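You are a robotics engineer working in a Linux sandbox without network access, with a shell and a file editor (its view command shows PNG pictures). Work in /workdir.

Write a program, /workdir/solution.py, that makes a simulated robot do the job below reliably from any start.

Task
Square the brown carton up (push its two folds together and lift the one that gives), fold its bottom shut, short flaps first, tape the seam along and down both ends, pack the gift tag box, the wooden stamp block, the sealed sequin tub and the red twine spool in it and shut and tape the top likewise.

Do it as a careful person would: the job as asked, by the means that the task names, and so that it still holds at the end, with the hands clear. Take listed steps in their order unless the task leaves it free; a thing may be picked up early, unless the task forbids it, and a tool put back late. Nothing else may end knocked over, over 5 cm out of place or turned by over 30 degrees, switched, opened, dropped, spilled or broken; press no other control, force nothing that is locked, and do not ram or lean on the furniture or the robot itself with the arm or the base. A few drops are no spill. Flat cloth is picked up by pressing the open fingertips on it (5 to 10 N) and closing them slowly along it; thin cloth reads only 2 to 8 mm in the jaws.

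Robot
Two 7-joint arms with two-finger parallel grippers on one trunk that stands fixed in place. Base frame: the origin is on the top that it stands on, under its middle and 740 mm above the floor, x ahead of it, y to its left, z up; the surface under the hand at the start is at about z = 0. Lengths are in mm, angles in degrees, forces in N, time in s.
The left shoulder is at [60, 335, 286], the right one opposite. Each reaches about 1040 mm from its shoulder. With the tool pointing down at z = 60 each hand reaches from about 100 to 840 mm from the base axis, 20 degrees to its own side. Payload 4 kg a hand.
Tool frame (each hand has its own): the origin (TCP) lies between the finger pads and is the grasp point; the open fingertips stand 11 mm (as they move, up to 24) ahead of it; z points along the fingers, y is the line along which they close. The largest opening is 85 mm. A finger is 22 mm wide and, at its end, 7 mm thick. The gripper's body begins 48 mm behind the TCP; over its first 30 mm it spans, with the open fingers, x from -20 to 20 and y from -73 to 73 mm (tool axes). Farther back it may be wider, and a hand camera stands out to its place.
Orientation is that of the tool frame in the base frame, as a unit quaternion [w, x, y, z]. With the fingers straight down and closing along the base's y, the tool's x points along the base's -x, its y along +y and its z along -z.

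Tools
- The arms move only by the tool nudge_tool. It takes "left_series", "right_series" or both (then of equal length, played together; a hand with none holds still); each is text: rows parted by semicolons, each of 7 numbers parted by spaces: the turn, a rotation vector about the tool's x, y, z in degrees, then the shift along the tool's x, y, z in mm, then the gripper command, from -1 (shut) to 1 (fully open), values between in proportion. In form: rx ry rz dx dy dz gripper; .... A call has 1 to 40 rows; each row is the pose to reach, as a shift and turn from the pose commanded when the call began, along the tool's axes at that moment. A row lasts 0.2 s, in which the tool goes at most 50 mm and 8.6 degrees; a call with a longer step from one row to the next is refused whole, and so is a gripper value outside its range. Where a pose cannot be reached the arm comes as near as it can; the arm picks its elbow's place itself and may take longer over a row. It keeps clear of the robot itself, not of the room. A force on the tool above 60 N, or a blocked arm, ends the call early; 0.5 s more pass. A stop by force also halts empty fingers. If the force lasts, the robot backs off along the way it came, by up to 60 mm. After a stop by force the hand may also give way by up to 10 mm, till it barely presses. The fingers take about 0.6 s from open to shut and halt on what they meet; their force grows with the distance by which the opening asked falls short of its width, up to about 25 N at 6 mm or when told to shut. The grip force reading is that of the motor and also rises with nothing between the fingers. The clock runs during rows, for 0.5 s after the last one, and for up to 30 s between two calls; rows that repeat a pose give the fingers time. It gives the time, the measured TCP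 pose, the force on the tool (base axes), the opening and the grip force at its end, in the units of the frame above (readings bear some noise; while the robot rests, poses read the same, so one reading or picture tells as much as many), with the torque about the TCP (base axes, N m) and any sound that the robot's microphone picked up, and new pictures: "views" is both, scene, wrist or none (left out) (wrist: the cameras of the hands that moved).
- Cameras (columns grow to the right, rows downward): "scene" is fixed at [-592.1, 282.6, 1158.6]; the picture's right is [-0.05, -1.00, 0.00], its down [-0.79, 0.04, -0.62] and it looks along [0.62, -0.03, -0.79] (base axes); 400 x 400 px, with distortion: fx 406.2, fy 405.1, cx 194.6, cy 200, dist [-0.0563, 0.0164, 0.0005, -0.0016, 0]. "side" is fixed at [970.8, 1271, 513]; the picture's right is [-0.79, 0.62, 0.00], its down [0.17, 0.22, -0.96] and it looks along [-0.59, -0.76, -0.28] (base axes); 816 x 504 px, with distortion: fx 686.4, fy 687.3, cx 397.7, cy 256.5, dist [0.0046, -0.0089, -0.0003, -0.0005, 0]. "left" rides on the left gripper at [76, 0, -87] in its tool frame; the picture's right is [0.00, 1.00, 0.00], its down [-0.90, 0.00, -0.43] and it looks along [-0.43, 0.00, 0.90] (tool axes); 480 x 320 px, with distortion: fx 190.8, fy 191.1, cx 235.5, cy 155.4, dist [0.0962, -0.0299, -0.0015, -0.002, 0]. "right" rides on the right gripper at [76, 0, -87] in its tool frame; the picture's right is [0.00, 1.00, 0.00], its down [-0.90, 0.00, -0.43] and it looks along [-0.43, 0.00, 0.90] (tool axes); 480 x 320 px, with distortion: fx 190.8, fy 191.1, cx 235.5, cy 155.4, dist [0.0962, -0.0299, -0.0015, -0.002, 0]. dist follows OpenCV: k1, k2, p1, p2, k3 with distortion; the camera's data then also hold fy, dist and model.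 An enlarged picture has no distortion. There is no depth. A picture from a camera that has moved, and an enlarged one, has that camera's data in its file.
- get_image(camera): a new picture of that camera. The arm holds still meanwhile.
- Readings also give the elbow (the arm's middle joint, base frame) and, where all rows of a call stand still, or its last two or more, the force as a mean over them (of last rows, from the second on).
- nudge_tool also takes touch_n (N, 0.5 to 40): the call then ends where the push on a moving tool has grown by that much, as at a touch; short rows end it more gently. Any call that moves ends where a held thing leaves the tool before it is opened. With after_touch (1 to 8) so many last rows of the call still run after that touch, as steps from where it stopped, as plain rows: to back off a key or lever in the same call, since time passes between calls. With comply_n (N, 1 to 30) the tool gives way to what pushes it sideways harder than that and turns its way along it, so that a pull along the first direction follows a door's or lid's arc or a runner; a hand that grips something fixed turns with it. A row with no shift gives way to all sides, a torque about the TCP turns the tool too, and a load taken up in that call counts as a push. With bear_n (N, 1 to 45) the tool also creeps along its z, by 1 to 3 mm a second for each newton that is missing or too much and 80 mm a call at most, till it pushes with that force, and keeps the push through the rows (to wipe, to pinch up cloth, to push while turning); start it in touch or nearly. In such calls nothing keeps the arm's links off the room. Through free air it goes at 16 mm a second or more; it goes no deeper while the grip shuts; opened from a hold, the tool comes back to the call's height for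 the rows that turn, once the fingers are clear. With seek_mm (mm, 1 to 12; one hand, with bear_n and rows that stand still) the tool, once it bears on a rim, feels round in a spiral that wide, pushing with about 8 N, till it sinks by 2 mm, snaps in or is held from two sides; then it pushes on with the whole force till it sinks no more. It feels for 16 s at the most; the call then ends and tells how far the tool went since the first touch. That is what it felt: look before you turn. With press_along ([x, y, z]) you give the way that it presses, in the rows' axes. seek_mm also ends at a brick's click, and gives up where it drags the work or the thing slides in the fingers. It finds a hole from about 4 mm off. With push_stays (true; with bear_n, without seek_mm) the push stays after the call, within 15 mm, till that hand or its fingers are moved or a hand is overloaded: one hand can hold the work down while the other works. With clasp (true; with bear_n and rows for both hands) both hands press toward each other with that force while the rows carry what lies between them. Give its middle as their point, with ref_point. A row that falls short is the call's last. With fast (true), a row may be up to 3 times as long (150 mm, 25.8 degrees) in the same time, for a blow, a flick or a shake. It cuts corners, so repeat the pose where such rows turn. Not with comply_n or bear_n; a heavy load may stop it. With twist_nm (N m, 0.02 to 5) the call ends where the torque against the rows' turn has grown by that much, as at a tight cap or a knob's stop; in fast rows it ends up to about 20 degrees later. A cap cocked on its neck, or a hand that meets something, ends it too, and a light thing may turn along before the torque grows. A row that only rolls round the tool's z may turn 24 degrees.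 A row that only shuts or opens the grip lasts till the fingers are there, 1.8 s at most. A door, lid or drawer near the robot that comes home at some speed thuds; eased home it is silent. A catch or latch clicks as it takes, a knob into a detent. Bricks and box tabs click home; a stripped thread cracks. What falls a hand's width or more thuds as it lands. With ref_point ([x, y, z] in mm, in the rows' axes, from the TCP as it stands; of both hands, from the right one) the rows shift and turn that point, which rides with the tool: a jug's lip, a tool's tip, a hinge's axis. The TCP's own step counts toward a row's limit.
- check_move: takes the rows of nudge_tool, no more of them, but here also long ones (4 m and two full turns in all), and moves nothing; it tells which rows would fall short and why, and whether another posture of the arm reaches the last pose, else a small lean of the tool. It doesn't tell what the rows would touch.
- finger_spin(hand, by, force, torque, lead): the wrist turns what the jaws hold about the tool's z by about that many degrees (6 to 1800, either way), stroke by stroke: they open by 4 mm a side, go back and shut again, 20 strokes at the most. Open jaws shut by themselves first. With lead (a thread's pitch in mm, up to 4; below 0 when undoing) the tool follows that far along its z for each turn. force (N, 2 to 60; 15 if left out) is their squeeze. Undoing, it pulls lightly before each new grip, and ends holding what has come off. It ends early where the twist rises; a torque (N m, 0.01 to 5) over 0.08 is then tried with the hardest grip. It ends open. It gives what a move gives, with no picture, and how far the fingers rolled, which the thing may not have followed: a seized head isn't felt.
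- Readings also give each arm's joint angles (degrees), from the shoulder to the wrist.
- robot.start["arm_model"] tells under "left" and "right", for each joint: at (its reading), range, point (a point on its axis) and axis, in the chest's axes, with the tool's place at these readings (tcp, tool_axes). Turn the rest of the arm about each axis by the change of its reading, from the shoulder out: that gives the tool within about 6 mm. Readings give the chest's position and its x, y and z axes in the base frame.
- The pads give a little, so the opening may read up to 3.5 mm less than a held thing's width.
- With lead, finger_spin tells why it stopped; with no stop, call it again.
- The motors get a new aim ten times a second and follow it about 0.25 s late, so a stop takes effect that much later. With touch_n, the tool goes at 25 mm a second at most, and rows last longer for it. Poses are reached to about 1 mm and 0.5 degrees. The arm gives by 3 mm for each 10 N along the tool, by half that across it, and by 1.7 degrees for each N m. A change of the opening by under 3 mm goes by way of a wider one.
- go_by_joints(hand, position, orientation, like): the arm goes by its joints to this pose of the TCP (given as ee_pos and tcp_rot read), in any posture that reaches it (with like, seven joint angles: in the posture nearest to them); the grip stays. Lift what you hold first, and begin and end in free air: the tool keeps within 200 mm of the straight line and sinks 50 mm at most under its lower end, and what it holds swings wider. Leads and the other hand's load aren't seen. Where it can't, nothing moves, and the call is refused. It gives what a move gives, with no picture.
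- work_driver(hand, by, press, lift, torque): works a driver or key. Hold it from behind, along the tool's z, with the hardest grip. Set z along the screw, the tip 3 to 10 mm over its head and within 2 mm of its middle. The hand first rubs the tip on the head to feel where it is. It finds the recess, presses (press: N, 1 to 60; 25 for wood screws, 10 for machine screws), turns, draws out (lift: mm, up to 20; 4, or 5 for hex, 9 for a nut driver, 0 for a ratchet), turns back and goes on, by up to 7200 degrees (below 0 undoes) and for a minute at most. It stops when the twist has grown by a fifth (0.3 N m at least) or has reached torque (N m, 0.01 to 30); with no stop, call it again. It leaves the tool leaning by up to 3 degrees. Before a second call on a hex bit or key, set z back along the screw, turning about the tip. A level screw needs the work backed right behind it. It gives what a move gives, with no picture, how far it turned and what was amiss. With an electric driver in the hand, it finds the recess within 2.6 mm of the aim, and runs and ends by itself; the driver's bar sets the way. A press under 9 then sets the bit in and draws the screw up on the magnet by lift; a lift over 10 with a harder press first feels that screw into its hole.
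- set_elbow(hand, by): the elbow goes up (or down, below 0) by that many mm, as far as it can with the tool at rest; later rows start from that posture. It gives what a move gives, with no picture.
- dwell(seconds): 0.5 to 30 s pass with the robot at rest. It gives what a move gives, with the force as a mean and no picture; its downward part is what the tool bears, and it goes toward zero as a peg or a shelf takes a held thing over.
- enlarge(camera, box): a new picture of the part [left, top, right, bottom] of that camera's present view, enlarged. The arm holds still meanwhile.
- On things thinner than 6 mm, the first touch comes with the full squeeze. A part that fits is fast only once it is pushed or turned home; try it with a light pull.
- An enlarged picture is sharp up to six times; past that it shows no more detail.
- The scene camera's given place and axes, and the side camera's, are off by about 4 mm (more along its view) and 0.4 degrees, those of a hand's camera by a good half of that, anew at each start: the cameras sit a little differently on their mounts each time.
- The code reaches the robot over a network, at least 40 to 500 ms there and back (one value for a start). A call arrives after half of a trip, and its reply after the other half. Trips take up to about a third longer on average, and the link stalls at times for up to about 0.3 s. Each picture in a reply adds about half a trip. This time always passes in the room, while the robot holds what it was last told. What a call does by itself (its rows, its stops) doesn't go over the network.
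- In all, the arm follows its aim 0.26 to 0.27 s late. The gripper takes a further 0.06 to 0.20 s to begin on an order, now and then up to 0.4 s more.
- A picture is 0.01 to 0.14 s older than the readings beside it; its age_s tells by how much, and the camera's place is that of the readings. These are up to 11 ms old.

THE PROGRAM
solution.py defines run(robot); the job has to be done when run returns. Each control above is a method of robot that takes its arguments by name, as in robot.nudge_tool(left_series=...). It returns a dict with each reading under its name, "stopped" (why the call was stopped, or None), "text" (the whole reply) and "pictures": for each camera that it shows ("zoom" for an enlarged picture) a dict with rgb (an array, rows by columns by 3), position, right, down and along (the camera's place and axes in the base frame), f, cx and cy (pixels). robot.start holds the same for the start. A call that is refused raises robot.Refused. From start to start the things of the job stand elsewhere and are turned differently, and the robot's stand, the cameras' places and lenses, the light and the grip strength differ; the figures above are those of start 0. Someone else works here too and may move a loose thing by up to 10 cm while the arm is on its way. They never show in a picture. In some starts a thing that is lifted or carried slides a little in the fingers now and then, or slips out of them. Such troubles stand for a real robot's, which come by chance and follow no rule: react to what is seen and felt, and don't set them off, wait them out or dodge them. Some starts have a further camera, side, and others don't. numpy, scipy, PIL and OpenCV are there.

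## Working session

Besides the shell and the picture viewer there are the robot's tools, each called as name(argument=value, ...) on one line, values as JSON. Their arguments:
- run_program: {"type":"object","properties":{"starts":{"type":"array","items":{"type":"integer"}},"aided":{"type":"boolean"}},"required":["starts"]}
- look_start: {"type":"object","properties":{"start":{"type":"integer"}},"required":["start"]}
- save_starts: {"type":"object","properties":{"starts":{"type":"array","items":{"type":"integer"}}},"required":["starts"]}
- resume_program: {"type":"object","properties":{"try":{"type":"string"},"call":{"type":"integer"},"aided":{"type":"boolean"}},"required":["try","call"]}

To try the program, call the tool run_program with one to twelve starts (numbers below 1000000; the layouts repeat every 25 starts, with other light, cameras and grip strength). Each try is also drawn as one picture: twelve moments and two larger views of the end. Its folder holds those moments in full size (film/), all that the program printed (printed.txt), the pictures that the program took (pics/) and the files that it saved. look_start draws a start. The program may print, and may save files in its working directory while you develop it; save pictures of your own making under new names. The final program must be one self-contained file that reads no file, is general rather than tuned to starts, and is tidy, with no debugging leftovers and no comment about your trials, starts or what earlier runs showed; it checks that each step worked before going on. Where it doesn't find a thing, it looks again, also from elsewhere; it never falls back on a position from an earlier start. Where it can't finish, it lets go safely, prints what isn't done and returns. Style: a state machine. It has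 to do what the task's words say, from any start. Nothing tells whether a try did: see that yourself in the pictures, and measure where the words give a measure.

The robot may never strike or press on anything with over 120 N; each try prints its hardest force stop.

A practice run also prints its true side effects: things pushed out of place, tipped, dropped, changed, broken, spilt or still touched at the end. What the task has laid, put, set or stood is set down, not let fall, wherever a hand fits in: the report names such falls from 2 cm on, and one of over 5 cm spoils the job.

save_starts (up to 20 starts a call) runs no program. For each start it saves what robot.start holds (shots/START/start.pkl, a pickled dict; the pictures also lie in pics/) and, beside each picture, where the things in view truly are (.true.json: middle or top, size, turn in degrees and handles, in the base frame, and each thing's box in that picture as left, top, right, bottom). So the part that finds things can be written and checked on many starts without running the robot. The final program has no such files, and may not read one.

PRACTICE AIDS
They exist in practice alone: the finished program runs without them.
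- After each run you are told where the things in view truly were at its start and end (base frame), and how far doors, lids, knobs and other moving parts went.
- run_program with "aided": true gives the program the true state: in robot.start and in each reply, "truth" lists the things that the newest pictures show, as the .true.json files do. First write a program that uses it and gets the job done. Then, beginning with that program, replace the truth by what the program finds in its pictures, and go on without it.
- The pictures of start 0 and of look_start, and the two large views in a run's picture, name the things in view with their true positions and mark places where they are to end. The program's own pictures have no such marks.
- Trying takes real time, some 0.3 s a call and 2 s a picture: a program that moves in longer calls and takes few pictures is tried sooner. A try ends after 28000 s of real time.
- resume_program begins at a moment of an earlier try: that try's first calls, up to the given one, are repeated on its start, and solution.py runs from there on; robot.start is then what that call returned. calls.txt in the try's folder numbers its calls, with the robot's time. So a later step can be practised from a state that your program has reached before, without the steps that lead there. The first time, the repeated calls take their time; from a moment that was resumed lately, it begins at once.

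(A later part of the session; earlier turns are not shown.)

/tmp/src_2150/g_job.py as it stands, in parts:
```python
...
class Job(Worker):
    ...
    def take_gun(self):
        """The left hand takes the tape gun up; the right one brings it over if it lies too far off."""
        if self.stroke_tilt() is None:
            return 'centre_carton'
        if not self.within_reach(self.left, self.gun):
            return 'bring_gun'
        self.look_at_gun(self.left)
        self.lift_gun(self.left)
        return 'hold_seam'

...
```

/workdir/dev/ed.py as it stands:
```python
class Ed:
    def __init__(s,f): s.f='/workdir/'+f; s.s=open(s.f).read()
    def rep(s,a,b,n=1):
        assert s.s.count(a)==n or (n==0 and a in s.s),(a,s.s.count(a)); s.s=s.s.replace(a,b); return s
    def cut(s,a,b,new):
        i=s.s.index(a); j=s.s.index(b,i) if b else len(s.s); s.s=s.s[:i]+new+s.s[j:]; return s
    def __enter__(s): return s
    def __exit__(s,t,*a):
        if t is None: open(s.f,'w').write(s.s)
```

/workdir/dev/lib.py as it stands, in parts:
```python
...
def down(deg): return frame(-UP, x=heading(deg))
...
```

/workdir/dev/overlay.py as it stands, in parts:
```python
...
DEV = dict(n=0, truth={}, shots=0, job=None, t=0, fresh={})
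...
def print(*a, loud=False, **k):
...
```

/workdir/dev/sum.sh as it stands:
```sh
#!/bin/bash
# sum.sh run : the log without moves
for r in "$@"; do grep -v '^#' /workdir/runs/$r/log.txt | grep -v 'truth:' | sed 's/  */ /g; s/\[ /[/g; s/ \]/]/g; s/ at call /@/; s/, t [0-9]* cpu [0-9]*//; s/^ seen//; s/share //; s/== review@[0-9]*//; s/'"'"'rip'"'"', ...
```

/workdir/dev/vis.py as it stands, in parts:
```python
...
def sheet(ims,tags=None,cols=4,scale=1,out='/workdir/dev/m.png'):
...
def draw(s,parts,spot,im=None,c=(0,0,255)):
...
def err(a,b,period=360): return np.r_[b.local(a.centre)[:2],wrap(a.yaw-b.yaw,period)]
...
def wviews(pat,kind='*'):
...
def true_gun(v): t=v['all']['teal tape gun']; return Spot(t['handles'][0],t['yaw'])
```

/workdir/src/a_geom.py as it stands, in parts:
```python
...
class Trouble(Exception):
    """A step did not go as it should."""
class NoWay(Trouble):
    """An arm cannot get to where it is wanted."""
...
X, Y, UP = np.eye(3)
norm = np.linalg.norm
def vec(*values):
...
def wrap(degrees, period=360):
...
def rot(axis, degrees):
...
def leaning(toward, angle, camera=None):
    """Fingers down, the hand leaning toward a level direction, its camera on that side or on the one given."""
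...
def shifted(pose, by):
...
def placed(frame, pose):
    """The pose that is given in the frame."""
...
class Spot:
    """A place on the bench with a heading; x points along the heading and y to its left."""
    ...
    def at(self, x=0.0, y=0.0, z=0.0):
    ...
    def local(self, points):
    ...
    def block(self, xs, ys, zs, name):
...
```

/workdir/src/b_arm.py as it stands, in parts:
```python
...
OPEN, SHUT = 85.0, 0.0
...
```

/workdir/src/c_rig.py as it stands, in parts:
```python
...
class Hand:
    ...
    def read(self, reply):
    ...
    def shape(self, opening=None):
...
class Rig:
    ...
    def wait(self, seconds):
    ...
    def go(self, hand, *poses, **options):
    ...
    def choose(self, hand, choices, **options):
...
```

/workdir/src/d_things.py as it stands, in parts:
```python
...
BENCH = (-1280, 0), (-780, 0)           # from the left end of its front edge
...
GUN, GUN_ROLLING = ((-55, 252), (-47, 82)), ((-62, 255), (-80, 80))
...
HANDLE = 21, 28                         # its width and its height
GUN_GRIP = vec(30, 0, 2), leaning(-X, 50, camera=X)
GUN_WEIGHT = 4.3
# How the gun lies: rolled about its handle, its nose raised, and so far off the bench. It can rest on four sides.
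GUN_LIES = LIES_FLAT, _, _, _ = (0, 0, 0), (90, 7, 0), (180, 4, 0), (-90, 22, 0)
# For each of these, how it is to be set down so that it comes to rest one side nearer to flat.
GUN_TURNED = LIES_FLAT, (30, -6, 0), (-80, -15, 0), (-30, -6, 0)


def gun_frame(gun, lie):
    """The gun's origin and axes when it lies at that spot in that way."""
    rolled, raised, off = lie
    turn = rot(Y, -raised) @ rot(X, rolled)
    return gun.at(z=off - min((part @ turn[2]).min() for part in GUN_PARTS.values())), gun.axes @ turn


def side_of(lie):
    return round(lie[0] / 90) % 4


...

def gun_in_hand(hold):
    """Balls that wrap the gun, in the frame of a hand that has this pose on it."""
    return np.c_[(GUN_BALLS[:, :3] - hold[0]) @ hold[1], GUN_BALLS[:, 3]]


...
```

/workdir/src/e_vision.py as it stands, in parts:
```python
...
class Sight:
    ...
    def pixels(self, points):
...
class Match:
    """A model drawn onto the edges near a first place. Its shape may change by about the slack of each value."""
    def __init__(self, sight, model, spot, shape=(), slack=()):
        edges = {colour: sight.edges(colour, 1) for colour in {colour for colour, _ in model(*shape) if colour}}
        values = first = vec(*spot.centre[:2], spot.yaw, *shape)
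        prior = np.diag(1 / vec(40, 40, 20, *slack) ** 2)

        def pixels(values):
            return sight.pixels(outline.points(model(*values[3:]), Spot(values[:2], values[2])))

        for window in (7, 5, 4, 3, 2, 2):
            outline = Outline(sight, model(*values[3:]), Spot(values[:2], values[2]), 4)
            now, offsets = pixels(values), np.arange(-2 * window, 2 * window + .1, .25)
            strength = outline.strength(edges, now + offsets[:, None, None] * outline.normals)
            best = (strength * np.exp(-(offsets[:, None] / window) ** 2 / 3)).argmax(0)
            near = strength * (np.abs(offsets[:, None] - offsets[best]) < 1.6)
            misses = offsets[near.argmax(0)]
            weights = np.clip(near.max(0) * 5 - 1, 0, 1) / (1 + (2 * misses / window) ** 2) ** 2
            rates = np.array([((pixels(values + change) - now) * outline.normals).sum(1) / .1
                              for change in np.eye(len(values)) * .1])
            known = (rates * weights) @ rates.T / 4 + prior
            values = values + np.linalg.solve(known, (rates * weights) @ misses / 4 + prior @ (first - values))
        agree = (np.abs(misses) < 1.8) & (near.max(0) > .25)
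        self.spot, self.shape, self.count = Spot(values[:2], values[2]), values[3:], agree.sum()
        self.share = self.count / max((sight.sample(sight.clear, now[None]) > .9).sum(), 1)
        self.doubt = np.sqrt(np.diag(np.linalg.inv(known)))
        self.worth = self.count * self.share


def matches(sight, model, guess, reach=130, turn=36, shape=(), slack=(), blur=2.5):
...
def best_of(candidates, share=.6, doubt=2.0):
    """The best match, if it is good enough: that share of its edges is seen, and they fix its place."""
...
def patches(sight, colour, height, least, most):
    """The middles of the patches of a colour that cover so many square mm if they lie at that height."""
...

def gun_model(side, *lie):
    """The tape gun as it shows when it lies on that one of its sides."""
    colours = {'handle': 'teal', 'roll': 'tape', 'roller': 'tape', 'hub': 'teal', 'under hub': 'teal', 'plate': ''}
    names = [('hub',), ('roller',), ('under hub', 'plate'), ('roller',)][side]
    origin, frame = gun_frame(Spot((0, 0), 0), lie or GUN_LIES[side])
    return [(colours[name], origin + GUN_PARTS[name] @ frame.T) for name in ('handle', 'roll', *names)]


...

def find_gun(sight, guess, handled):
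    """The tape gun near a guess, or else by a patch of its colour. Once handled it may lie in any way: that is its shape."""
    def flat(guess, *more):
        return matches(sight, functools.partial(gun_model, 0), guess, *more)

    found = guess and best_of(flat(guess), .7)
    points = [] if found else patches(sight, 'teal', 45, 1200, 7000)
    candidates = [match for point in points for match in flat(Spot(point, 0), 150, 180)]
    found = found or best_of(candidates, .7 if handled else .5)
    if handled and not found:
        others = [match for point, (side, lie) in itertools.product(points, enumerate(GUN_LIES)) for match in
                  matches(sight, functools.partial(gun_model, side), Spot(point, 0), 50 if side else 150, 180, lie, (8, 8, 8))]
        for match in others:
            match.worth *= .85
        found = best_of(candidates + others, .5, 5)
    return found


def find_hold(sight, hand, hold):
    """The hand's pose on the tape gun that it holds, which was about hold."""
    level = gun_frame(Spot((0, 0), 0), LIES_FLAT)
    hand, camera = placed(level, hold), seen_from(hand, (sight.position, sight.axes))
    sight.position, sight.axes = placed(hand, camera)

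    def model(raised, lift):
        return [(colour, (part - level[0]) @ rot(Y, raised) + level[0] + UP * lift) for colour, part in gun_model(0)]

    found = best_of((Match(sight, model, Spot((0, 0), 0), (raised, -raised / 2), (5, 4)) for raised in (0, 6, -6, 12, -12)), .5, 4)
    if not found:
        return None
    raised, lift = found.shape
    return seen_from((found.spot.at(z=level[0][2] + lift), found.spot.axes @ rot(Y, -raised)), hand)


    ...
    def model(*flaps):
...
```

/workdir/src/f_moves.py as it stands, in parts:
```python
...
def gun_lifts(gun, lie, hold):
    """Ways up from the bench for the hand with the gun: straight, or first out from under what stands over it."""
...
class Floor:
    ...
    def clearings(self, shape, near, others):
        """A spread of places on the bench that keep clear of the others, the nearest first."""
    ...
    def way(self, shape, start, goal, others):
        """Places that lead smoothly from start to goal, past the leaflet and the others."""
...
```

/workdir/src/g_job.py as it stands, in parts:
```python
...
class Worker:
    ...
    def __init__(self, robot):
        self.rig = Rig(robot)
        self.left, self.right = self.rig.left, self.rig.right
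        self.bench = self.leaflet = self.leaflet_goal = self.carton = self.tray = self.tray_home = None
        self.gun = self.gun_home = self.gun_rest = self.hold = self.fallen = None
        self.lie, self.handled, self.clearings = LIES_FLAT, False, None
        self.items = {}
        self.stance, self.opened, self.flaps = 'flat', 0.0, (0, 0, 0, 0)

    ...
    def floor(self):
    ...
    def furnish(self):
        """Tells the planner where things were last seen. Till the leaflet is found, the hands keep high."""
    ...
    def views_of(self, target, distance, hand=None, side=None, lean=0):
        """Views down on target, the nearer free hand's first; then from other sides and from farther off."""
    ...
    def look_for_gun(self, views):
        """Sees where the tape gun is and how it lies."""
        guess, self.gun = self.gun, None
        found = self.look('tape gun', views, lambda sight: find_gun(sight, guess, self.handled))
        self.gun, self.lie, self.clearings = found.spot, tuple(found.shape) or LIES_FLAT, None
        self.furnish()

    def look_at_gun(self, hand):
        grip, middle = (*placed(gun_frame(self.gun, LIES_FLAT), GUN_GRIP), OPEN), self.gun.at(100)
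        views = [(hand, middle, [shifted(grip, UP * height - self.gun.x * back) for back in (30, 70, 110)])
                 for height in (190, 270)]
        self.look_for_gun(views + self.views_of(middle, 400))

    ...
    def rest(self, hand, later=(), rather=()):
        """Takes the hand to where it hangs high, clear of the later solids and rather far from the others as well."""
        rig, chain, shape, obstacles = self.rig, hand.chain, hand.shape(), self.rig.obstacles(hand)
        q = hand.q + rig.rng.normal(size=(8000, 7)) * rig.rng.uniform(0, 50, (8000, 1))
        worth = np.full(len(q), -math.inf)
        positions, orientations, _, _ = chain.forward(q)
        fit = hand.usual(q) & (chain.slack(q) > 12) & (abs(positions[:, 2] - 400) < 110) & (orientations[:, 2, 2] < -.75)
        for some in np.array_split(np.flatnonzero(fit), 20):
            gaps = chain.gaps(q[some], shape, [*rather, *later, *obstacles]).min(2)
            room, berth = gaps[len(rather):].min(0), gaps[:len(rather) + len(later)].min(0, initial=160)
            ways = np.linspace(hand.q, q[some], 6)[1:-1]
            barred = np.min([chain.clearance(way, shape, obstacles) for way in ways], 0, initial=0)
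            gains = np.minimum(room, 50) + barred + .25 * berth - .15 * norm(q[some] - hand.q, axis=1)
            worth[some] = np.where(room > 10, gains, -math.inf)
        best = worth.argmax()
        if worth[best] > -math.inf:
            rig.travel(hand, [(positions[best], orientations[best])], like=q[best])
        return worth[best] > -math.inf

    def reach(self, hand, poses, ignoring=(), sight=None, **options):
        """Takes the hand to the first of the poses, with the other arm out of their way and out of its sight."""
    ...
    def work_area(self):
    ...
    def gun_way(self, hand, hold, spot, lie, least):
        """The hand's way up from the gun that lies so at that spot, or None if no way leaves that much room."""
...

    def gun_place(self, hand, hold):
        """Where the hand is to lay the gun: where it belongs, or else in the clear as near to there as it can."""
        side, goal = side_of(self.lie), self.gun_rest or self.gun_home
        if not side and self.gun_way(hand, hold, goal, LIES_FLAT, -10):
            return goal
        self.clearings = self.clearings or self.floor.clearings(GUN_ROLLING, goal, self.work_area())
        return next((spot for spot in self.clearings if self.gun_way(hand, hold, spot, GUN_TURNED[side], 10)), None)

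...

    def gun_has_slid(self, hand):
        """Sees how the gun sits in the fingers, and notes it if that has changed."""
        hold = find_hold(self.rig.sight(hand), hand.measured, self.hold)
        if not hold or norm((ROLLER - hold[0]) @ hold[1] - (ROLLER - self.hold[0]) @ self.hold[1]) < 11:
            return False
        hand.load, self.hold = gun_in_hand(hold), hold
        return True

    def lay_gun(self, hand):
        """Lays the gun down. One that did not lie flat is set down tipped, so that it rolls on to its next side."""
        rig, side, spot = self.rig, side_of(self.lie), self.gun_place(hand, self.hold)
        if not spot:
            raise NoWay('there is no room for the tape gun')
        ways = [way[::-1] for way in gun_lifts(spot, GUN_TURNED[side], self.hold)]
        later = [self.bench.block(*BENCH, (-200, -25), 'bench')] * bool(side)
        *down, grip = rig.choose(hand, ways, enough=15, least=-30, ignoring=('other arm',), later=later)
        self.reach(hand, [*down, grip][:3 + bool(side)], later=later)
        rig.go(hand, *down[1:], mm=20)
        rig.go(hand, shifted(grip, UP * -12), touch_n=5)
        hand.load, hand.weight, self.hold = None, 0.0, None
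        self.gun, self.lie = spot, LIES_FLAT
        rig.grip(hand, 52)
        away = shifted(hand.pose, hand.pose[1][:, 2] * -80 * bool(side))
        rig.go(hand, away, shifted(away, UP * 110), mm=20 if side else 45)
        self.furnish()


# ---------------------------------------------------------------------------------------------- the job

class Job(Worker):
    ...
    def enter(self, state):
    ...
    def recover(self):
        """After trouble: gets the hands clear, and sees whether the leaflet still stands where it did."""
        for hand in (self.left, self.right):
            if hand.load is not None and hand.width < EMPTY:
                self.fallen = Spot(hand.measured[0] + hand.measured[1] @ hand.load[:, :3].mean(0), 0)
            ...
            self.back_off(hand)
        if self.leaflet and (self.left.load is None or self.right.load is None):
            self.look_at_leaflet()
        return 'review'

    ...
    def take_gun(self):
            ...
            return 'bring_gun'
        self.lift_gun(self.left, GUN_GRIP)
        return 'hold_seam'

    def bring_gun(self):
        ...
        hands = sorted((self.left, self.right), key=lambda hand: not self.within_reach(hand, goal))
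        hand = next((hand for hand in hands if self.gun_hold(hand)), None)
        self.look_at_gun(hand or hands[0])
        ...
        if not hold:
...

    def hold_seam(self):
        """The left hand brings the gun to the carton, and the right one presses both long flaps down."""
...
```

View /workdir/dev/m.png

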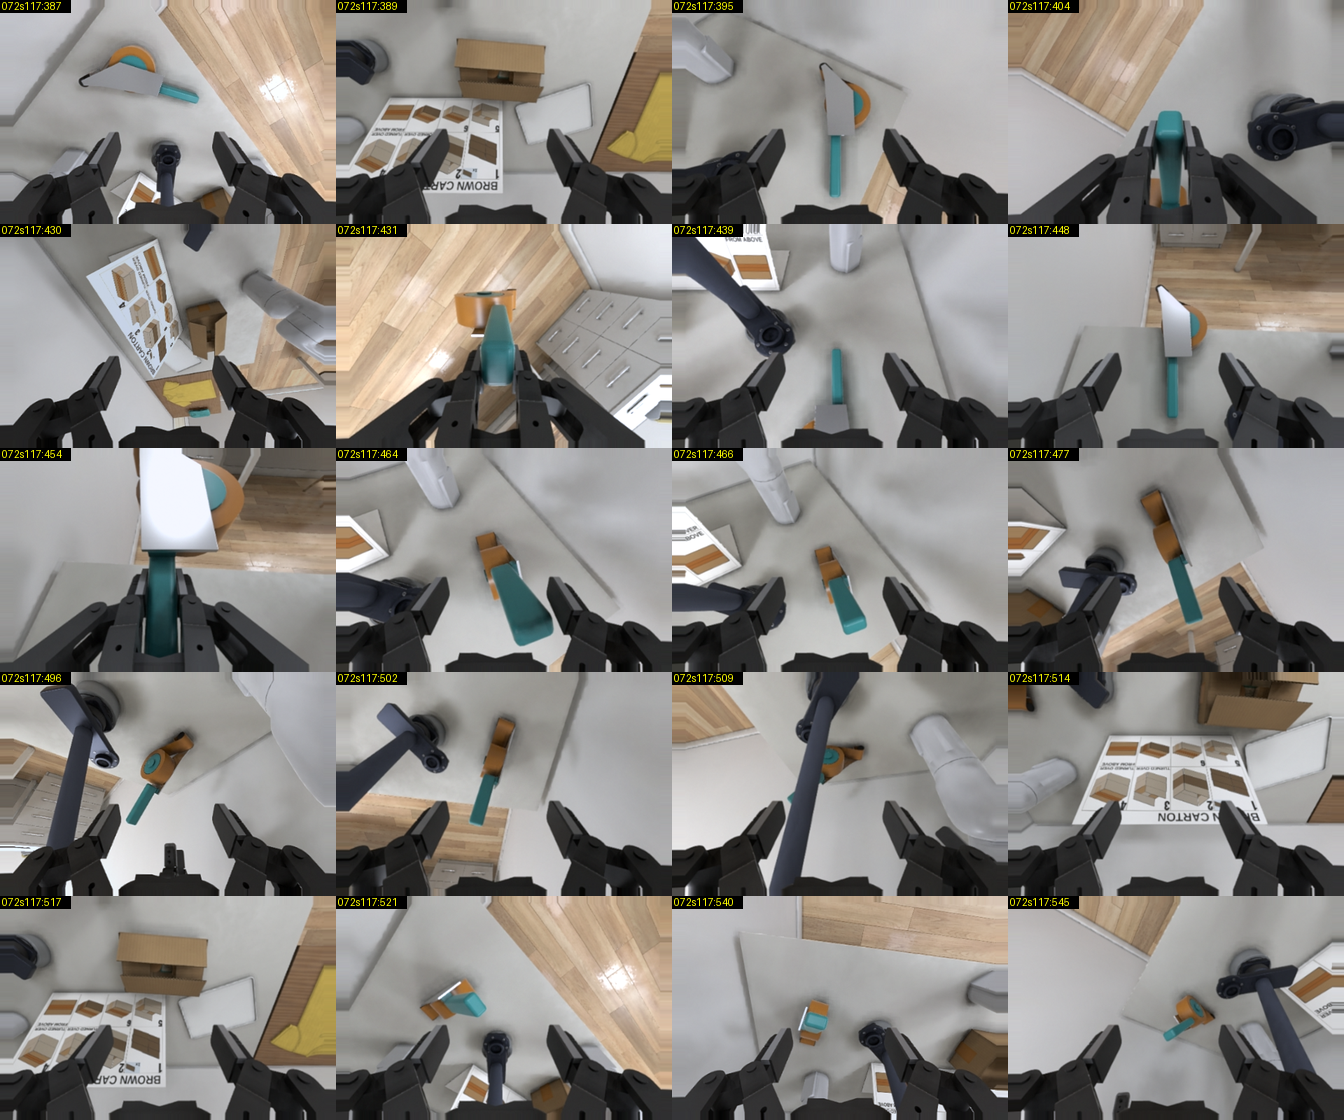

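```bash
cd /workdir && cat > dev/e4.py <<'EOF'
exec(open('/workdir/dev/ed.py').read())
with Ed('src/d_things.py') as e:
    e.cut("GUN_GRIP = vec(30, 0, 2)", "def gun_frame", '''GUN_WEIGHT = 4.3
# How the gun lies: rolled about its handle, its nose raised, and so far off the bench. It can rest in five ways.
GUN_LIES = LIES_FLAT, _, _, _, ON_NOSE = (0, 0, 0), (90, 7, 0), (180, 4, 0), (-90, 22, 0), (-90, -48, 0)
# For each side that it may be held from: how it is set down so that it can be taken up from its top side next.
GUN_TURNED = LIES_FLAT, (30, -6, 0), ON_NOSE, ON_NOSE


''')
    e.cut("def side_of(lie):", "def gun_in_hand(hold):", '''def side_up(lie):
    """Which of the gun's sides is up; 0 is its top side."""
    return round(lie[0] / 90) % 4


def gun_hold(side, lean=50):
    """The hand's pose in the gun's frame, on the handle from that side. At a lean of 50 the handle rests on the palm."""
    turn = rot(X, -90 * side)
    return turn @ vec(30, 0, (2, 8, 5, 2)[side]), turn @ leaning(-X, lean, camera=X)


GUN_GRIP = gun_hold(0)


''')
with Ed('src/e_vision.py') as e:
    e.rep("        self.doubt = np.sqrt", "        self.whole = self.count / max(len(now), 1)\n        self.doubt = np.sqrt")
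    e.rep('''def gun_model(side, *lie):
    """The tape gun as it shows when it lies on that one of its sides."""
''', '''def gun_model(side, *lie):
    """The tape gun as it shows when it lies so, with that side up."""
''')
    e.rep("lie or GUN_LIES[side]", "lie or LIES_FLAT")
    e.cut("def find_gun(", "def find_hold(", '''def find_gun(sight, guess, handled):
    """The tape gun, flat near a guess or else by a patch of its colour. Once handled it may lie in any way: its shape."""
    def flat(guess, *more):
        return matches(sight, functools.partial(gun_model, 0), guess, *more)

    found = guess and best_of((match for match in flat(guess) if match.whole > .5), .7)
    if found:
        return found
    candidates = [match for point in patches(sight, 'teal', 45, 1200, 7000) for match in flat(Spot(point, 0), 150, 180)]
    if not handled:
        return best_of(candidates, .5)
    for lie in GUN_LIES:
        side, height = side_up(lie), gun_frame(Spot((0, 0), 0), lie)[0][2] + 14
        for point in patches(sight, 'teal', height, 500, 7000):
            for match in matches(sight, functools.partial(gun_model, side), Spot(point, 0), 50 if side else 150, 180,
                                 lie, (8, 8, 8)):
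                match.worth *= .85
                candidates.append(match)
    found = best_of(candidates, .6, 5)
    return found if found and found.whole > .5 else None


''')
with Ed('src/g_job.py') as e:
    e.rep("self.lie, self.handled, self.clearings = LIES_FLAT, False, None", "self.lie, self.side, self.handled, self.clearings = LIES_FLAT, 0, False, None")
    e.rep("        guess, self.gun = self.gun, None\n", "        guess, self.gun = None if side_up(self.lie) else self.gun, None\n")
    e.rep("        self.look_for_gun(views + self.views_of(middle, 400))", "        self.look_for_gun(views * (not side_up(self.lie)) + self.views_of(middle, 400))")
    e.rep("""(orientations[:, 2, 2] < -.75)
""", """(orientations[:, 2, 2] < -.75)
        if hand.load is not None:
            fit &= self.bench.local(positions)[:, :2].max(1) < -80
""")
    e.cut("    def gun_place(self", "    def gun_has_slid", '''    def gun_place(self, hand, side, hold):
        """Where the hand is to lay the gun: where it belongs, or else in the clear, where it is easily taken up again."""
        goal, lie = self.gun_rest or self.gun_home, GUN_TURNED[side]
        if not side and self.gun_way(hand, hold, goal, lie, -10):
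            return goal
        self.clearings = self.clearings or self.floor.clearings(GUN_ROLLING, goal, self.work_area())
        rests = lie if side_up(lie) else LIES_FLAT
        return next((spot for spot in self.clearings if self.gun_way(hand, hold, spot, lie, 10)
                     and any(self.gun_way(taker, GUN_GRIP, spot, rests, 15) for taker in (self.left, self.right))), None)

    def gun_grasp(self, hands):
        """A hand, a side of the gun and a lean with which it can be taken up and laid down again, or None."""
        sides = sorted({0, side_up(self.lie)})
        for side, lean, hand, least in itertools.product(sides, (50, 25, 0), hands, (10, -10)):
            if self.gun_way(hand, gun_hold(side, lean), self.gun, self.lie, least if side == sides[-1] else 10) \\
                    and self.gun_place(hand, side, gun_hold(side)):
                return hand, side, lean
        return None

    def lift_gun(self, hand, side=0, lean=50):
        """Takes the gun up. Its weight turns it in the fingers till the handle rests on the palm."""
        rig, lifts = self.rig, gun_lifts(self.gun, self.lie, gun_hold(side, lean))
        grip = lifts[0][0]
        near = shifted(grip, UP * 50 if side == side_up(self.lie) else grip[1][:, 2] * -50)
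        self.reach(hand, [(*shifted(near, UP * 60), 52), near, grip, shifted(grip, UP * 160)], ignoring=('handle', 'gun'))
        if not self.handled and self.gun.near(self.gun_home, 40, 15):
            self.gun_home = self.gun
        self.handled = True
        rig.go(hand, near)
        if rig.go(hand, grip, touch_n=8) and norm(hand.pose[0] - grip[0]) > 6:
            raise Trouble('the fingers land on the tape gun')
        rig.grip(hand, SHUT)
        if abs(hand.width - HANDLE[side % 2]) > 5:
            raise Trouble('the handle is not in the fingers')
        self.side, self.hold, self.gun, self.fallen = side, gun_hold(side), None, None
        hand.load, hand.weight = gun_in_hand(self.hold), GUN_WEIGHT
        self.furnish()
        rig.go(hand, *rig.choose(hand, lifts, enough=15, least=-30, like=hand.q)[1:], mm=15)
        if lean < 50:
            rig.wait(3)

''')
    e.cut("    def lay_gun(self, hand):", "# ---------------------------------------------------------------------------------------------- the job", '''    def lay_gun(self, hand):
        """Lays the gun down: flat, or as near to that as the hand's hold on it allows."""
        rig, lie, spot = self.rig, GUN_TURNED[self.side], self.gun_place(hand, self.side, self.hold)
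        if not spot:
            raise NoWay('there is no room for the tape gun')
        ways, tipped = [way[::-1] for way in gun_lifts(spot, lie, self.hold)], bool(self.side)
        later = [self.bench.block(*BENCH, (-200, -25), 'bench')] * tipped
        *down, grip = rig.choose(hand, ways, enough=15, least=-30, ignoring=('other arm',), later=later)
        self.reach(hand, down + [grip] * tipped, later=later)
        rig.go(hand, *down[1:], mm=20)
        rig.go(hand, shifted(grip, UP * -12), touch_n=3 if tipped else 5)
        hand.load, hand.weight, self.hold, self.gun, self.lie = None, 0.0, None, spot, lie
        rig.grip(hand, 52)
        away = shifted(hand.pose, hand.pose[1][:, 2] * -70 * tipped)
        rig.go(hand, away, shifted(away, UP * 110), mm=20 if tipped else 45)
        self.furnish()


''')
    e.rep("side_of(self.lie)", "side_up(self.lie)", 0)
    e.rep("self.lift_gun(self.left, GUN_GRIP)", "self.lift_gun(self.left)")
    e.cut("        hand = next((hand for hand in hands if self.gun_hold(hand)), None)", "    def hold_seam", '''        self.look_at_gun(hands[0])
        grasp = self.gun_grasp(hands)
        if not grasp:
            raise NoWay('no hand can take the tape gun up')
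        self.lift_gun(*grasp)
        return 'put_gun_down'

''')
    e.rep("if self.leaflet and (self.left.load is None or self.right.load is None):", "if self.leaflet and self.left.load is None and self.right.load is None:")
EOF
python3 dev/e4.py && cat > dev/t.py <<'EOF'
exec(open('/workdir/dev/vis.py').read())
pats=sys.argv[1].split(',')
for pat in pats:
  for v in wviews(pat):
    if 'gun' not in v['kind'] or 'teal tape gun' not in v['truth'] or v['width']<80: continue
    if pat.startswith('071') and int(v['tag'].split(':')[1])<370: continue
    t=v['truth']['teal tape gun']; t0=time.time(); f=find_gun(v['s'],None,True); dt=time.time()-t0
    tr='true z %d tilt %d'%(t['handles'][0][2],t['tilt'])
    if f is None: print(v['tag'],tr,'-'); continue
    o,R=gun_frame(f.spot,tuple(f.shape) or LIES_FLAT)
    print(v['tag'],tr,f.shape,'err',o-t['handles'][0],'%.0f'%wrap(f.spot.yaw-t['yaw']),'share %.2f whole %.2f n %d %.1fs'%(f.share,f.whole,f.count,dt),flush=True)
EOF
export OMP_NUM_THREADS=1; (python3 dev/t.py 071_start117,071_start122 > /tmp/a.txt 2>&1 &); python3 dev/t.py 072_start117 | sed 's/  */ /g'; sleep 60; sed 's/  */ /g' /tmp/a.txt
```

```text
072s117:387 true z 21 tilt 176 [178.7 6.3 1.6] err [ 0.4 -4.2 1.1] 0 share 0.90 whole 0.90 n 73 4.9s
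072s117:395 true z 21 tilt 176 [179.5 4.2 3.8] err [ 2.4 -3.1 4. ] -0 share 0.88 whole 0.88 n 85 6.6s
072s117:439 true z 21 tilt 176 -
072s117:448 true z 21 tilt 176 [178.4 3.2 3.2] err [-2.7 -2.1 5. ] 0 share 0.82 whole 0.82 n 80 8.2s
072s117:464 true z 168 tilt 90 [-90.1 -49.3 1.8] err [ 2.6 -2.7 3.7] -1 share 0.72 whole 0.72 n 94 0.5s
072s117:466 true z 168 tilt 90 [-89.7 -49.5 3.1] err [ 2.9 -2.7 5.8] -0 share 0.76 whole 0.76 n 75 0.3s
072s117:477 true z 168 tilt 90 -
072s117:496 true z 168 tilt 90 -
072s117:502 true z 168 tilt 90 -
072s117:509 true z 168 tilt 90 -
072s117:521 true z 168 tilt 90 [-89.4 -48.7 -5.7] err [ 3.2 -4.2 -5.5] -0 share 0.69 whole 0.69 n 63 2.7s
072s117:540 true z 168 tilt 90 [-88.7 -49.3 1.2] err [-0.9 -2.7 3.5] 1 share 0.69 whole 0.69 n 42 2.4s
072s117:545 true z 168 tilt 90 -
072s117:555 true z 168 tilt 90 [-91. -51.3 2. ] err [ 3.9 -3.5 10.2] -1 share 0.74 whole 0.66 n 98 0.4s
072s117:563 true z 168 tilt 90 -
072s117:569 true z 168 tilt 90 -
071s117:390 true z 21 tilt 176 [177.8 6. 3.3] err [ 0.6 -4. 2.6] -0 share 0.90 whole 0.90 n 72 4.6s
071s117:399 true z 21 tilt 176 [180.6 2.3 2. ] err [-2.2 -2.9 6.6] -0 share 0.85 whole 0.85 n 73 4.9s
071s117:404 true z 21 tilt 176 [178.2 6.4 2.1] err [ 0.9 -4.2 1.7] -0 share 0.87 whole 0.87 n 61 4.0s
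071s117:406 true z 21 tilt 176 [179.3 2.6 1.3] err [0.4 0.6 4.6] -0 share 0.84 whole 0.84 n 62 4.4s
071s117:409 true z 21 tilt 176 [177.7 3.5 1.1] err [ 0.7 -3.5 1.9] 0 share 0.84 whole 0.84 n 53 3.4s
071s117:418 true z 21 tilt 176 -
071s117:423 true z 21 tilt 176 [178.6 3.5 1.8] err [-0.3 -5.8 3. ] -0 share 0.85 whole 0.85 n 76 5.2s
071s117:432 true z 21 tilt 176 [177.9 1.9 0.5] err [-0.7 -4.1 4.9] -0 share 0.87 whole 0.87 n 78 5.6s
071s117:434 true z 21 tilt 176 -
071s117:436 true z 21 tilt 176 [177.8 2.7 2.7] err [-0.9 -2.1 5.3] 0 share 0.87 whole 0.87 n 61 4.1s
071s117:441 true z 21 tilt 176 -
071s117:444 true z 21 tilt 176 -
071s117:447 true z 21 tilt 176 -
071s117:457 true z 21 tilt 176 [177.4 2. 1.3] err [-1.8 -2.9 5.2] -0 share 0.86 whole 0.86 n 74 5.4s
071s117:464 true z 21 tilt 176 [179.8 2.1 1.6] err [-2. -3. 6.2] -0 share 0.85 whole 0.85 n 73 5.6s
071s117:481 true z 21 tilt 176 [178. 3.9 2.4] err [ 1. -3.9 2.7] -0 share 0.86 whole 0.86 n 62 3.8s
071s117:484 true z 21 tilt 176 [179.1 2.4 1.9] err [-0.2 1. 5.5] -1 share 0.82 whole 0.82 n 61 4.5s
071s117:487 true z 21 tilt 176 [178.2 4.3 1.2] err [ 1.2 -3.9 0.6] 0 share 0.84 whole 0.84 n 53 4.0s
071s117:491 true z 21 tilt 176 -
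071s117:497 true z 21 tilt 176 [179.4 3.5 1.6] err [-0.8 -5.7 3.1] -0 share 0.85 whole 0.85 n 76 6.3s
071s117:509 true z 21 tilt 176 [179.9 1. 1.2] err [-1.8 -2.7 8. ] 0 share 0.82 whole 0.82 n 71 6.3s
071s117:511 true z 21 tilt 176 -
071s117:513 true z 21 tilt 176 [177.9 2.8 2.3] err [-0.7 -2.1 4.7] 0 share 0.87 whole 0.87 n 61 4.3s
```

```bash
cd /workdir && tail -n +24 /tmp/a.txt | sed 's/  */ /g' | grep -v " -$" | tail -22; cat > dev/t.py <<'EOF'
exec(open('/workdir/dev/vis.py').read())
ims=[]
for v in wviews('072_start117'):
    if v['tag'].split(':')[1] not in('477','496','502','563','569','466'): continue
    s=v['s']; g=true_gun(v); model=functools.partial(gun_model,3)
    m=Match(s,model,g,ON_NOSE,(8,8,8)); P=patches(s,'teal',182,500,7000)
    print(v['tag'],'from truth %.2f %.2f'%(m.share,m.whole),m.count,m.doubt[:2],'patches',[g.local(p)[:2].round() for p in P])
    for p in P:
        print('   ',[(err(x.spot,g).round().tolist(),round(x.share,2)) for x in matches(s,model,Spot(p,0),50,180,ON_NOSE,(8,8,8))])
    im=draw(s,model(*m.shape),m.spot); c=s.pixels(g.at(60,0,100)).astype(int); c=np.clip(c,[110,90],[370,230]); ims.append(im[c[1]-90:c[1]+90,c[0]-110:c[0]+110])
sheet(ims,cols=3,scale=2)
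EOF
python3 dev/t.py
```

```text
071s117:534 true z 21 tilt 176 [178.6 3. 1.7] err [-1.3 -3.3 3.8] 0 share 0.85 whole 0.85 n 72 4.9s
072s117:466 from truth 0.77 0.77 76 [0.8 0.6] patches [array([-10.,  -1.])]
    [([4.0, 1.0, -0.0], np.float64(0.76)), ([-14.0, 1.0, -179.0], np.float64(0.38)), ([-13.0, -5.0, -166.0], np.float64(0.22))]
072s117:477 from truth 0.79 0.79 97 [1.8 5.9] patches [array([14., -4.])]
    [([-2.0, 1.0, -0.0], np.float64(0.67)), ([18.0, -2.0, 1.0], np.float64(0.58)), ([16.0, -2.0, -1.0], np.float64(0.45))]
072s117:496 from truth 0.84 0.84 91 [6.2 2.6] patches [array([34., 25.])]
    [([-4.0, -4.0, 0.0], np.float64(0.79)), ([-4.0, -3.0, -2.0], np.float64(0.81)), ([-6.0, -5.0, 3.0], np.float64(0.72))]
072s117:502 from truth 0.79 0.79 81 [5.7 7.2] patches [array([14.,  2.])]
    [([3.0, 1.0, -0.0], np.float64(0.79)), ([19.0, 2.0, -1.0], np.float64(0.64)), ([3.0, 1.0, -0.0], np.float64(0.8))]
072s117:563 from truth 0.86 0.76 83 [8.7 2.9] patches [array([64., 39.])]
    [([11.0, 6.0, -4.0], np.float64(0.57)), ([81.0, 31.0, -26.0], np.float64(0.17)), ([39.0, 19.0, -14.0], np.float64(0.26))]
072s117:569 from truth 0.77 0.68 71 [6.2 7. ] patches [array([30.,  3.])]
    [([22.0, 3.0, -1.0], np.float64(0.62)), ([21.0, 3.0, -1.0], np.float64(0.63)), ([21.0, 3.0, -1.0], np.float64(0.62))]
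```

View /workdir/dev/m.png

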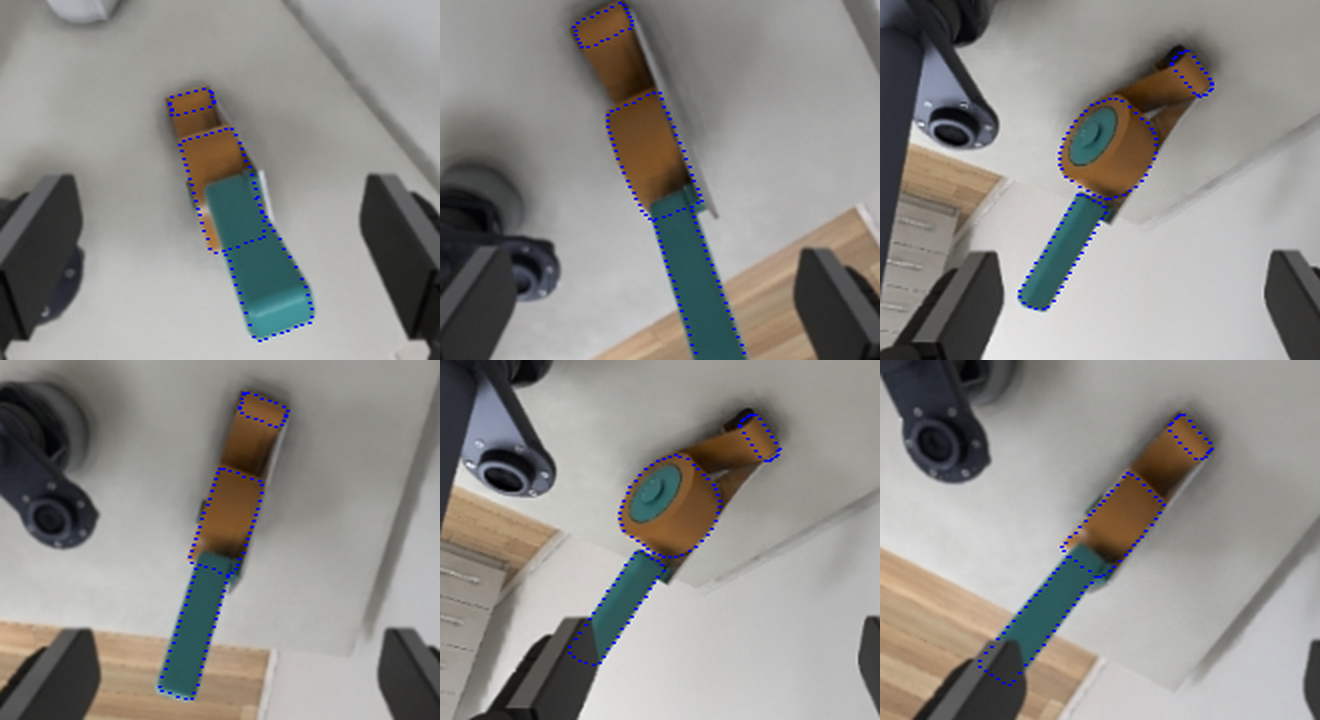

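```bash
cd /workdir && pkill -f dev/t.py; python3 - <<'EOF'
exec(open('/workdir/dev/ed.py').read())
with Ed('src/e_vision.py') as e:
    e.rep("""            for match in matches(sight, functools.partial(gun_model, side), Spot(point, 0), 50 if side else 150, 180,
                                 lie, (8, 8, 8)):
""", """            reach, slack = (70, (5, 5, 2.5)) if side else (150, (8, 8, 8))
            for match in matches(sight, functools.partial(gun_model, side), Spot(point, 0), reach, 180, lie, slack):
""")
EOF
python3 dev/build.py tries=3 from=071_start117:373 stop=hold_seam; ls runs/071_start122/mem5[2-9]* | tr '\n' ' '
```

```text
runs/071_start117/mem373_recover.pkl
runs/071_start122/mem522_recover.pkl runs/071_start122/mem529_review.pkl runs/071_start122/mem531_seek_gun.pkl runs/071_start122/mem544_review.pkl runs/071_start122/mem546_take_gun.pkl runs/071_start122/mem554_hold_seam.pkl runs/071_start122/mem567_recover.pkl runs/071_start122/mem570_review.pkl runs/071_start122/mem573_seek_gun.pkl 
```

resume_program(try="071_start117", call=373, aided=true)

```text
start 117: the program ran to its end; ended at 998 s after 28 calls; force stops 0; side effects: order tray was pushed out of place; tape gun is still touched; picture: runs/073_start117/film.png
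truly, at the start (base frame, mm): brown carton middle [113.0, 198.0, 2.0], turned -135.0 degrees; gift tag box middle [449.0, 581.0, 20.0], turned -22.0 degrees; brown carton inside top [82.0, 230.0, 79.0], turned -135.0 degrees; wooden stamp block middle [336.0, 446.0, 16.0], turned -29.0 degrees; sealed sequin tub middle [423.0, 412.0, 29.0], turned -25.0 degrees; red twine spool middle [422.0, 500.0, 34.0], turned 155.0 degrees; carton leaflet middle [325.0, -14.0, 133.0], turned -135.0 degrees; order tray middle [411.0, 500.0, 5.0], turned -25.0 degrees
truly, at the end (base frame, mm): brown carton middle [376.0, 219.0, 52.0], turned -139.0 degrees; red twine spool middle [299.0, 255.0, 37.0], turned 161.0 degrees; teal tape gun middle [-156.0, -98.0, 189.0], turned -43.0 degrees; brown carton front top flap middle [356.0, 242.0, 126.0], turned to 53.0 degrees (shut 90.0, open 0.0); brown carton left top flap middle [380.0, 322.0, 100.0], turned to 88.8 degrees (shut 90.0, open 0.0); order tray middle [611.0, 299.0, 5.0], turned -25.0 degrees; brown carton left wall middle [407.0, 349.0, 52.0], turned to 87.5 degrees (shut 90.0, open 0.0); brown carton back top flap middle [290.0, 308.0, 126.0], turned to 52.2 degrees (shut 90.0, open 0.0); brown carton right top flap middle [266.0, 228.0, 100.0], turned to 88.7 degrees (shut 90.0, open 0.0); brown carton front bottom flap middle [351.0, 248.0, 2.0], turned to 90.0 degrees (shut 90.0, open 0.0); carton leaflet middle [325.0, -14.0, 133.0], turned -135.0 degrees; brown carton right wall middle [239.0, 202.0, 52.0], turned to 87.5 degrees (shut 90.0, open 0.0); brown carton back wall middle [270.0, 331.0, 52.0], turned to 92.5 degrees (shut 90.0, open 0.0)
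truly, parts that move: brown carton right top flap turns from 90 (shut) to 0 (open) degrees: 88.7 at the start, 88.7 to 88.7 on the way, 88.7 at the end; brown carton back top flap turns from 90 (shut) to 0 (open) degrees: 52.2 at the start, 52.2 to 52.2 on the way, 52.2 at the end; brown carton front top flap turns from 90 (shut) to 0 (open) degrees: 53 at the start, 53 to 53 on the way, 53 at the end; brown carton right bottom flap turns from 90 (shut) to 0 (open) degrees: 89.7 at the start, 89.7 to 89.7 on the way, 89.7 at the end; brown carton back wall turns from 90 (shut) to 0 (open) degrees: 92.5 at the start, 92.5 to 92.5 on the way, 92.5 at the end; brown carton left top flap turns from 90 (shut) to 0 (open) degrees: 88.8 at the start, 88.8 to 88.8 on the way, 88.8 at the end; brown carton back bottom flap turns from 90 (shut) to 0 (open) degrees: 90 at the start, 90 to 90 on the way, 90 at the end; brown carton front bottom flap turns from 90 (shut) to 0 (open) degrees: 90 at the start, 90 to 90 on the way, 90 at the end
== over at call 401, t 998 hold_seam MB 118 cpu 18
```

```bash
cd /workdir; W=420 dev/sum.sh 073_start117; sed -n 8,60p runs/073_start117/log.txt | sed 's/  */ /g' | cut -c1-190; ls runs/073_start117
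```

```text
recover@373  
put_gun_down@374  in hand [-24. 0.7 -24.2] [35.6 -17.8 47.6] planned [-20.8 0. -21.7] [38.4 -17. 47.4]  tape gun [-170.3 -129.3] yaw -43.1 0.88 n 131 err [4.3 -1.4 0.9]   carton upright [423.2 36.9] yaw 41.0 [78.6 78.8 55.8 54.2] 0.83 n 149 err [0.6 -2.9 0.] 
take_gun@391  tape gun [-169.8 -129.6] yaw -43.2 0.89 n 135 err [4. -0.9 0.8] 
hold_seam@400 
over@401, t 998 hold_seam MB 118 cpu 18 

#378 t953 n l [-198.6 -100.2 193.3] F [ 0.2 -0.9 0.8] w23 [ 5 -95 -61 92 -58 83 -43] 
#379 t955 n l [-168.1 -99.8 46.2] F [-0.1 0.1 -0.6] w23 [ 11 -110 -72 100 -69 78 -50] 
#380 t957 n l [-168.9 -99.8 31.5] F [-0.1 -0.1 2.1] w23 [ 11 -111 -73 100 -69 77 -51] stopped in row 1 (left hand): touch
#381 t958 n l [-168.9 -99.8 31.6] F [-0.8 -1.3 0.7] w51 [ 11 -111 -73 100 -70 77 -51] 
#382 t960 n l [-169.8 -98.9 141.1] F [0.4 0.6 0.3] w51 [ 9 -100 -65 100 -61 80 -43] 
#383 t962 n l [-168.9 -129.5 221.7] F [ 1.1 -0.6 -0.1] w85 [ 10 -92 -60 94 -53 85 -42] 
 seen tape gun [-170.3 -129.3] yaw -43.1 share 0.88 n 131 err [ 4.3 -1.4 0.9]
== review at call 384, t 962 cpu 13
#385 t966 n r [536.8 279.3 335.8] F [-0.1 0.6 0.2] w85 [-133 -59 -108 15 106 -101 44] 
#386 t967 g r [537.2 279. 336.1] F [0.1 0.3 1.3] w85 [-133 -58 -114 15 112 -100 44] 
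#387 t972 n l [348.8 55.6 420.2] F [0.3 1. 0.2] w85 [ 13 -12 -11 96 -2 90 24] 
#388 t974 g l [348.5 56.4 421.8] F [-0.2 -0.5 0.4] w85 [-13 -13 -30 95 -7 91 31] 
#389 t976 n l [420.4 35. 392.9] F [ 0.2 -0.2 -0.4] w85 [-16 -6 -24 96 -2 90 37] 
#390 t977 g l [419.5 34.5 393. ] F [0.3 0.6 0.1] w85 [-21 -7 -29 96 -3 90 38] 
 seen carton upright [423.2 36.9] yaw 41.0 [78.6 78.8 55.8 54.2] share 0.83 n 149 err [ 0.6 -2.9 0. ]
 truth: carton [421, 111, 52] yaw -139 tilt 90, back B=90, back T=52.2, front B=90, front T=53, left B=89.7, left T=88.8, left wall=87.5, right B=89.7, right T=88.7
== take_gun at call 391, t 977 cpu 16
#392 t983 n l [ -55.9 -143.6 383.9] F [-0.8 -0.1 0.9] w85 [ 7 -90 -21 104 -50 101 -23] 
#393 t985 g l [ -55.8 -144.5 384. ] F [0.3 0.1 0.2] w85 [ 25 -78 -44 104 -35 81 -44] 
#394 t987 n l [-171.2 -129.5 219.1] F [-0.4 -0.5 -0.9] w85 [ 11 -88 -66 93 -47 81 -49] 
 seen tape gun [-169.8 -129.6] yaw -43.2 share 0.89 n 135 err [ 4. -0.9 0.8]
#396 t990 n l [-170.3 -100.6 141.9] F [ 0.4 -0.6 0.8] w52 [ 10 -94 -72 98 -55 75 -48] 
#397 t991 n l [-168.9 -98.4 80.7] F [-0.1 -0.5 -0.3] w52 [ 11 -100 -77 100 -60 72 -52] 
#398 t993 n l [-169.4 -99.9 31.3] F [-0.1 0.6 0.1] w52 [ 12 -104 -81 99 -63 70 -55] 
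#399 t995 n l [-169.3 -99.8 31.3] F [0.3 0.6 0. ] w23 [ 11 -104 -81 99 -63 70 -55] 
#400 t998 n l [-198.8 -99.8 191.8] F [-0.1 0.9 0.1] w22 [ 6 -89 -69 91 -51 78 -48] 
== hold_seam at call 400, t 998 cpu 17
 truth: carton [421, 111, 52] yaw -139 tilt 90, back T=52.2, front B=90, front T=53, left B=89.7, left T=88.8, left wall=87.5, right T=88.7
== over at call 401, t 998 hold_seam MB 118 cpu 18
calls.txt
film
film.png
log.txt
mem373_recover.pkl
mem374_put_gun_down.pkl
mem374_review.pkl
mem384_review.pkl
mem391_take_gun.pkl
mem400_hold_seam.pkl
pics
printed.txt
s374_trouble.png
s401_end.png
solution.py
w375_put_gun_down.pkl
w384_put_gun_down.pkl
w391_review.pkl
w395_take_gun.pkl
```

```bash
cd /workdir && cat > dev/x7.py <<'EOF'

DROPS = [(-80, -60, -45, 150, -100, -20), (-120, -80, -60, 110, -115, -35), (-60, -120, -100, 170, 60, -10), (-150, -60, -30, 120, -70, 20)]
def SETUP(job):
    rig, h = job.rig, job.left
    for u, v, yaw, z, rolled, raised in DROPS:
        try:
            job.look_at_gun(h); job.lift_gun(h)
            spot = Spot(((u + v) / 2 ** .5, (u - v) / 2 ** .5), yaw)
            pose = placed((spot.at(z=z + 60), spot.axes @ rot(Y, -raised) @ rot(X, rolled)), GUN_GRIP)
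            job.reach(h, [pose]); load = h.load; h.load = None
            rig.grip(h, 85); rig.go(h, shifted(h.pose, -70 * h.pose[1][:, 2])); rig.grip(h, 0); h.load = load
        except Trouble as t:
            print('setup: %s' % t)
        print('== DROP', u, v, yaw, z, rolled, raised)
        state = 'recover'; DEV['troubles'] = -2
        for _ in range(16):
            try: state = job.enter(state)
            except Trouble as t: print(f'{state}: {t}'); state = 'recover'
            if state in ('take_gun', None): break
        if not state: break
    DEV['entered'] += ['hold_seam']
    return 'hold_seam'
EOF
python3 dev/build.py tries=3 from=071_start117:360 stop=hold_seam extra=dev/x7.py
```

```text
runs/071_start117/mem360_take_gun.pkl
```

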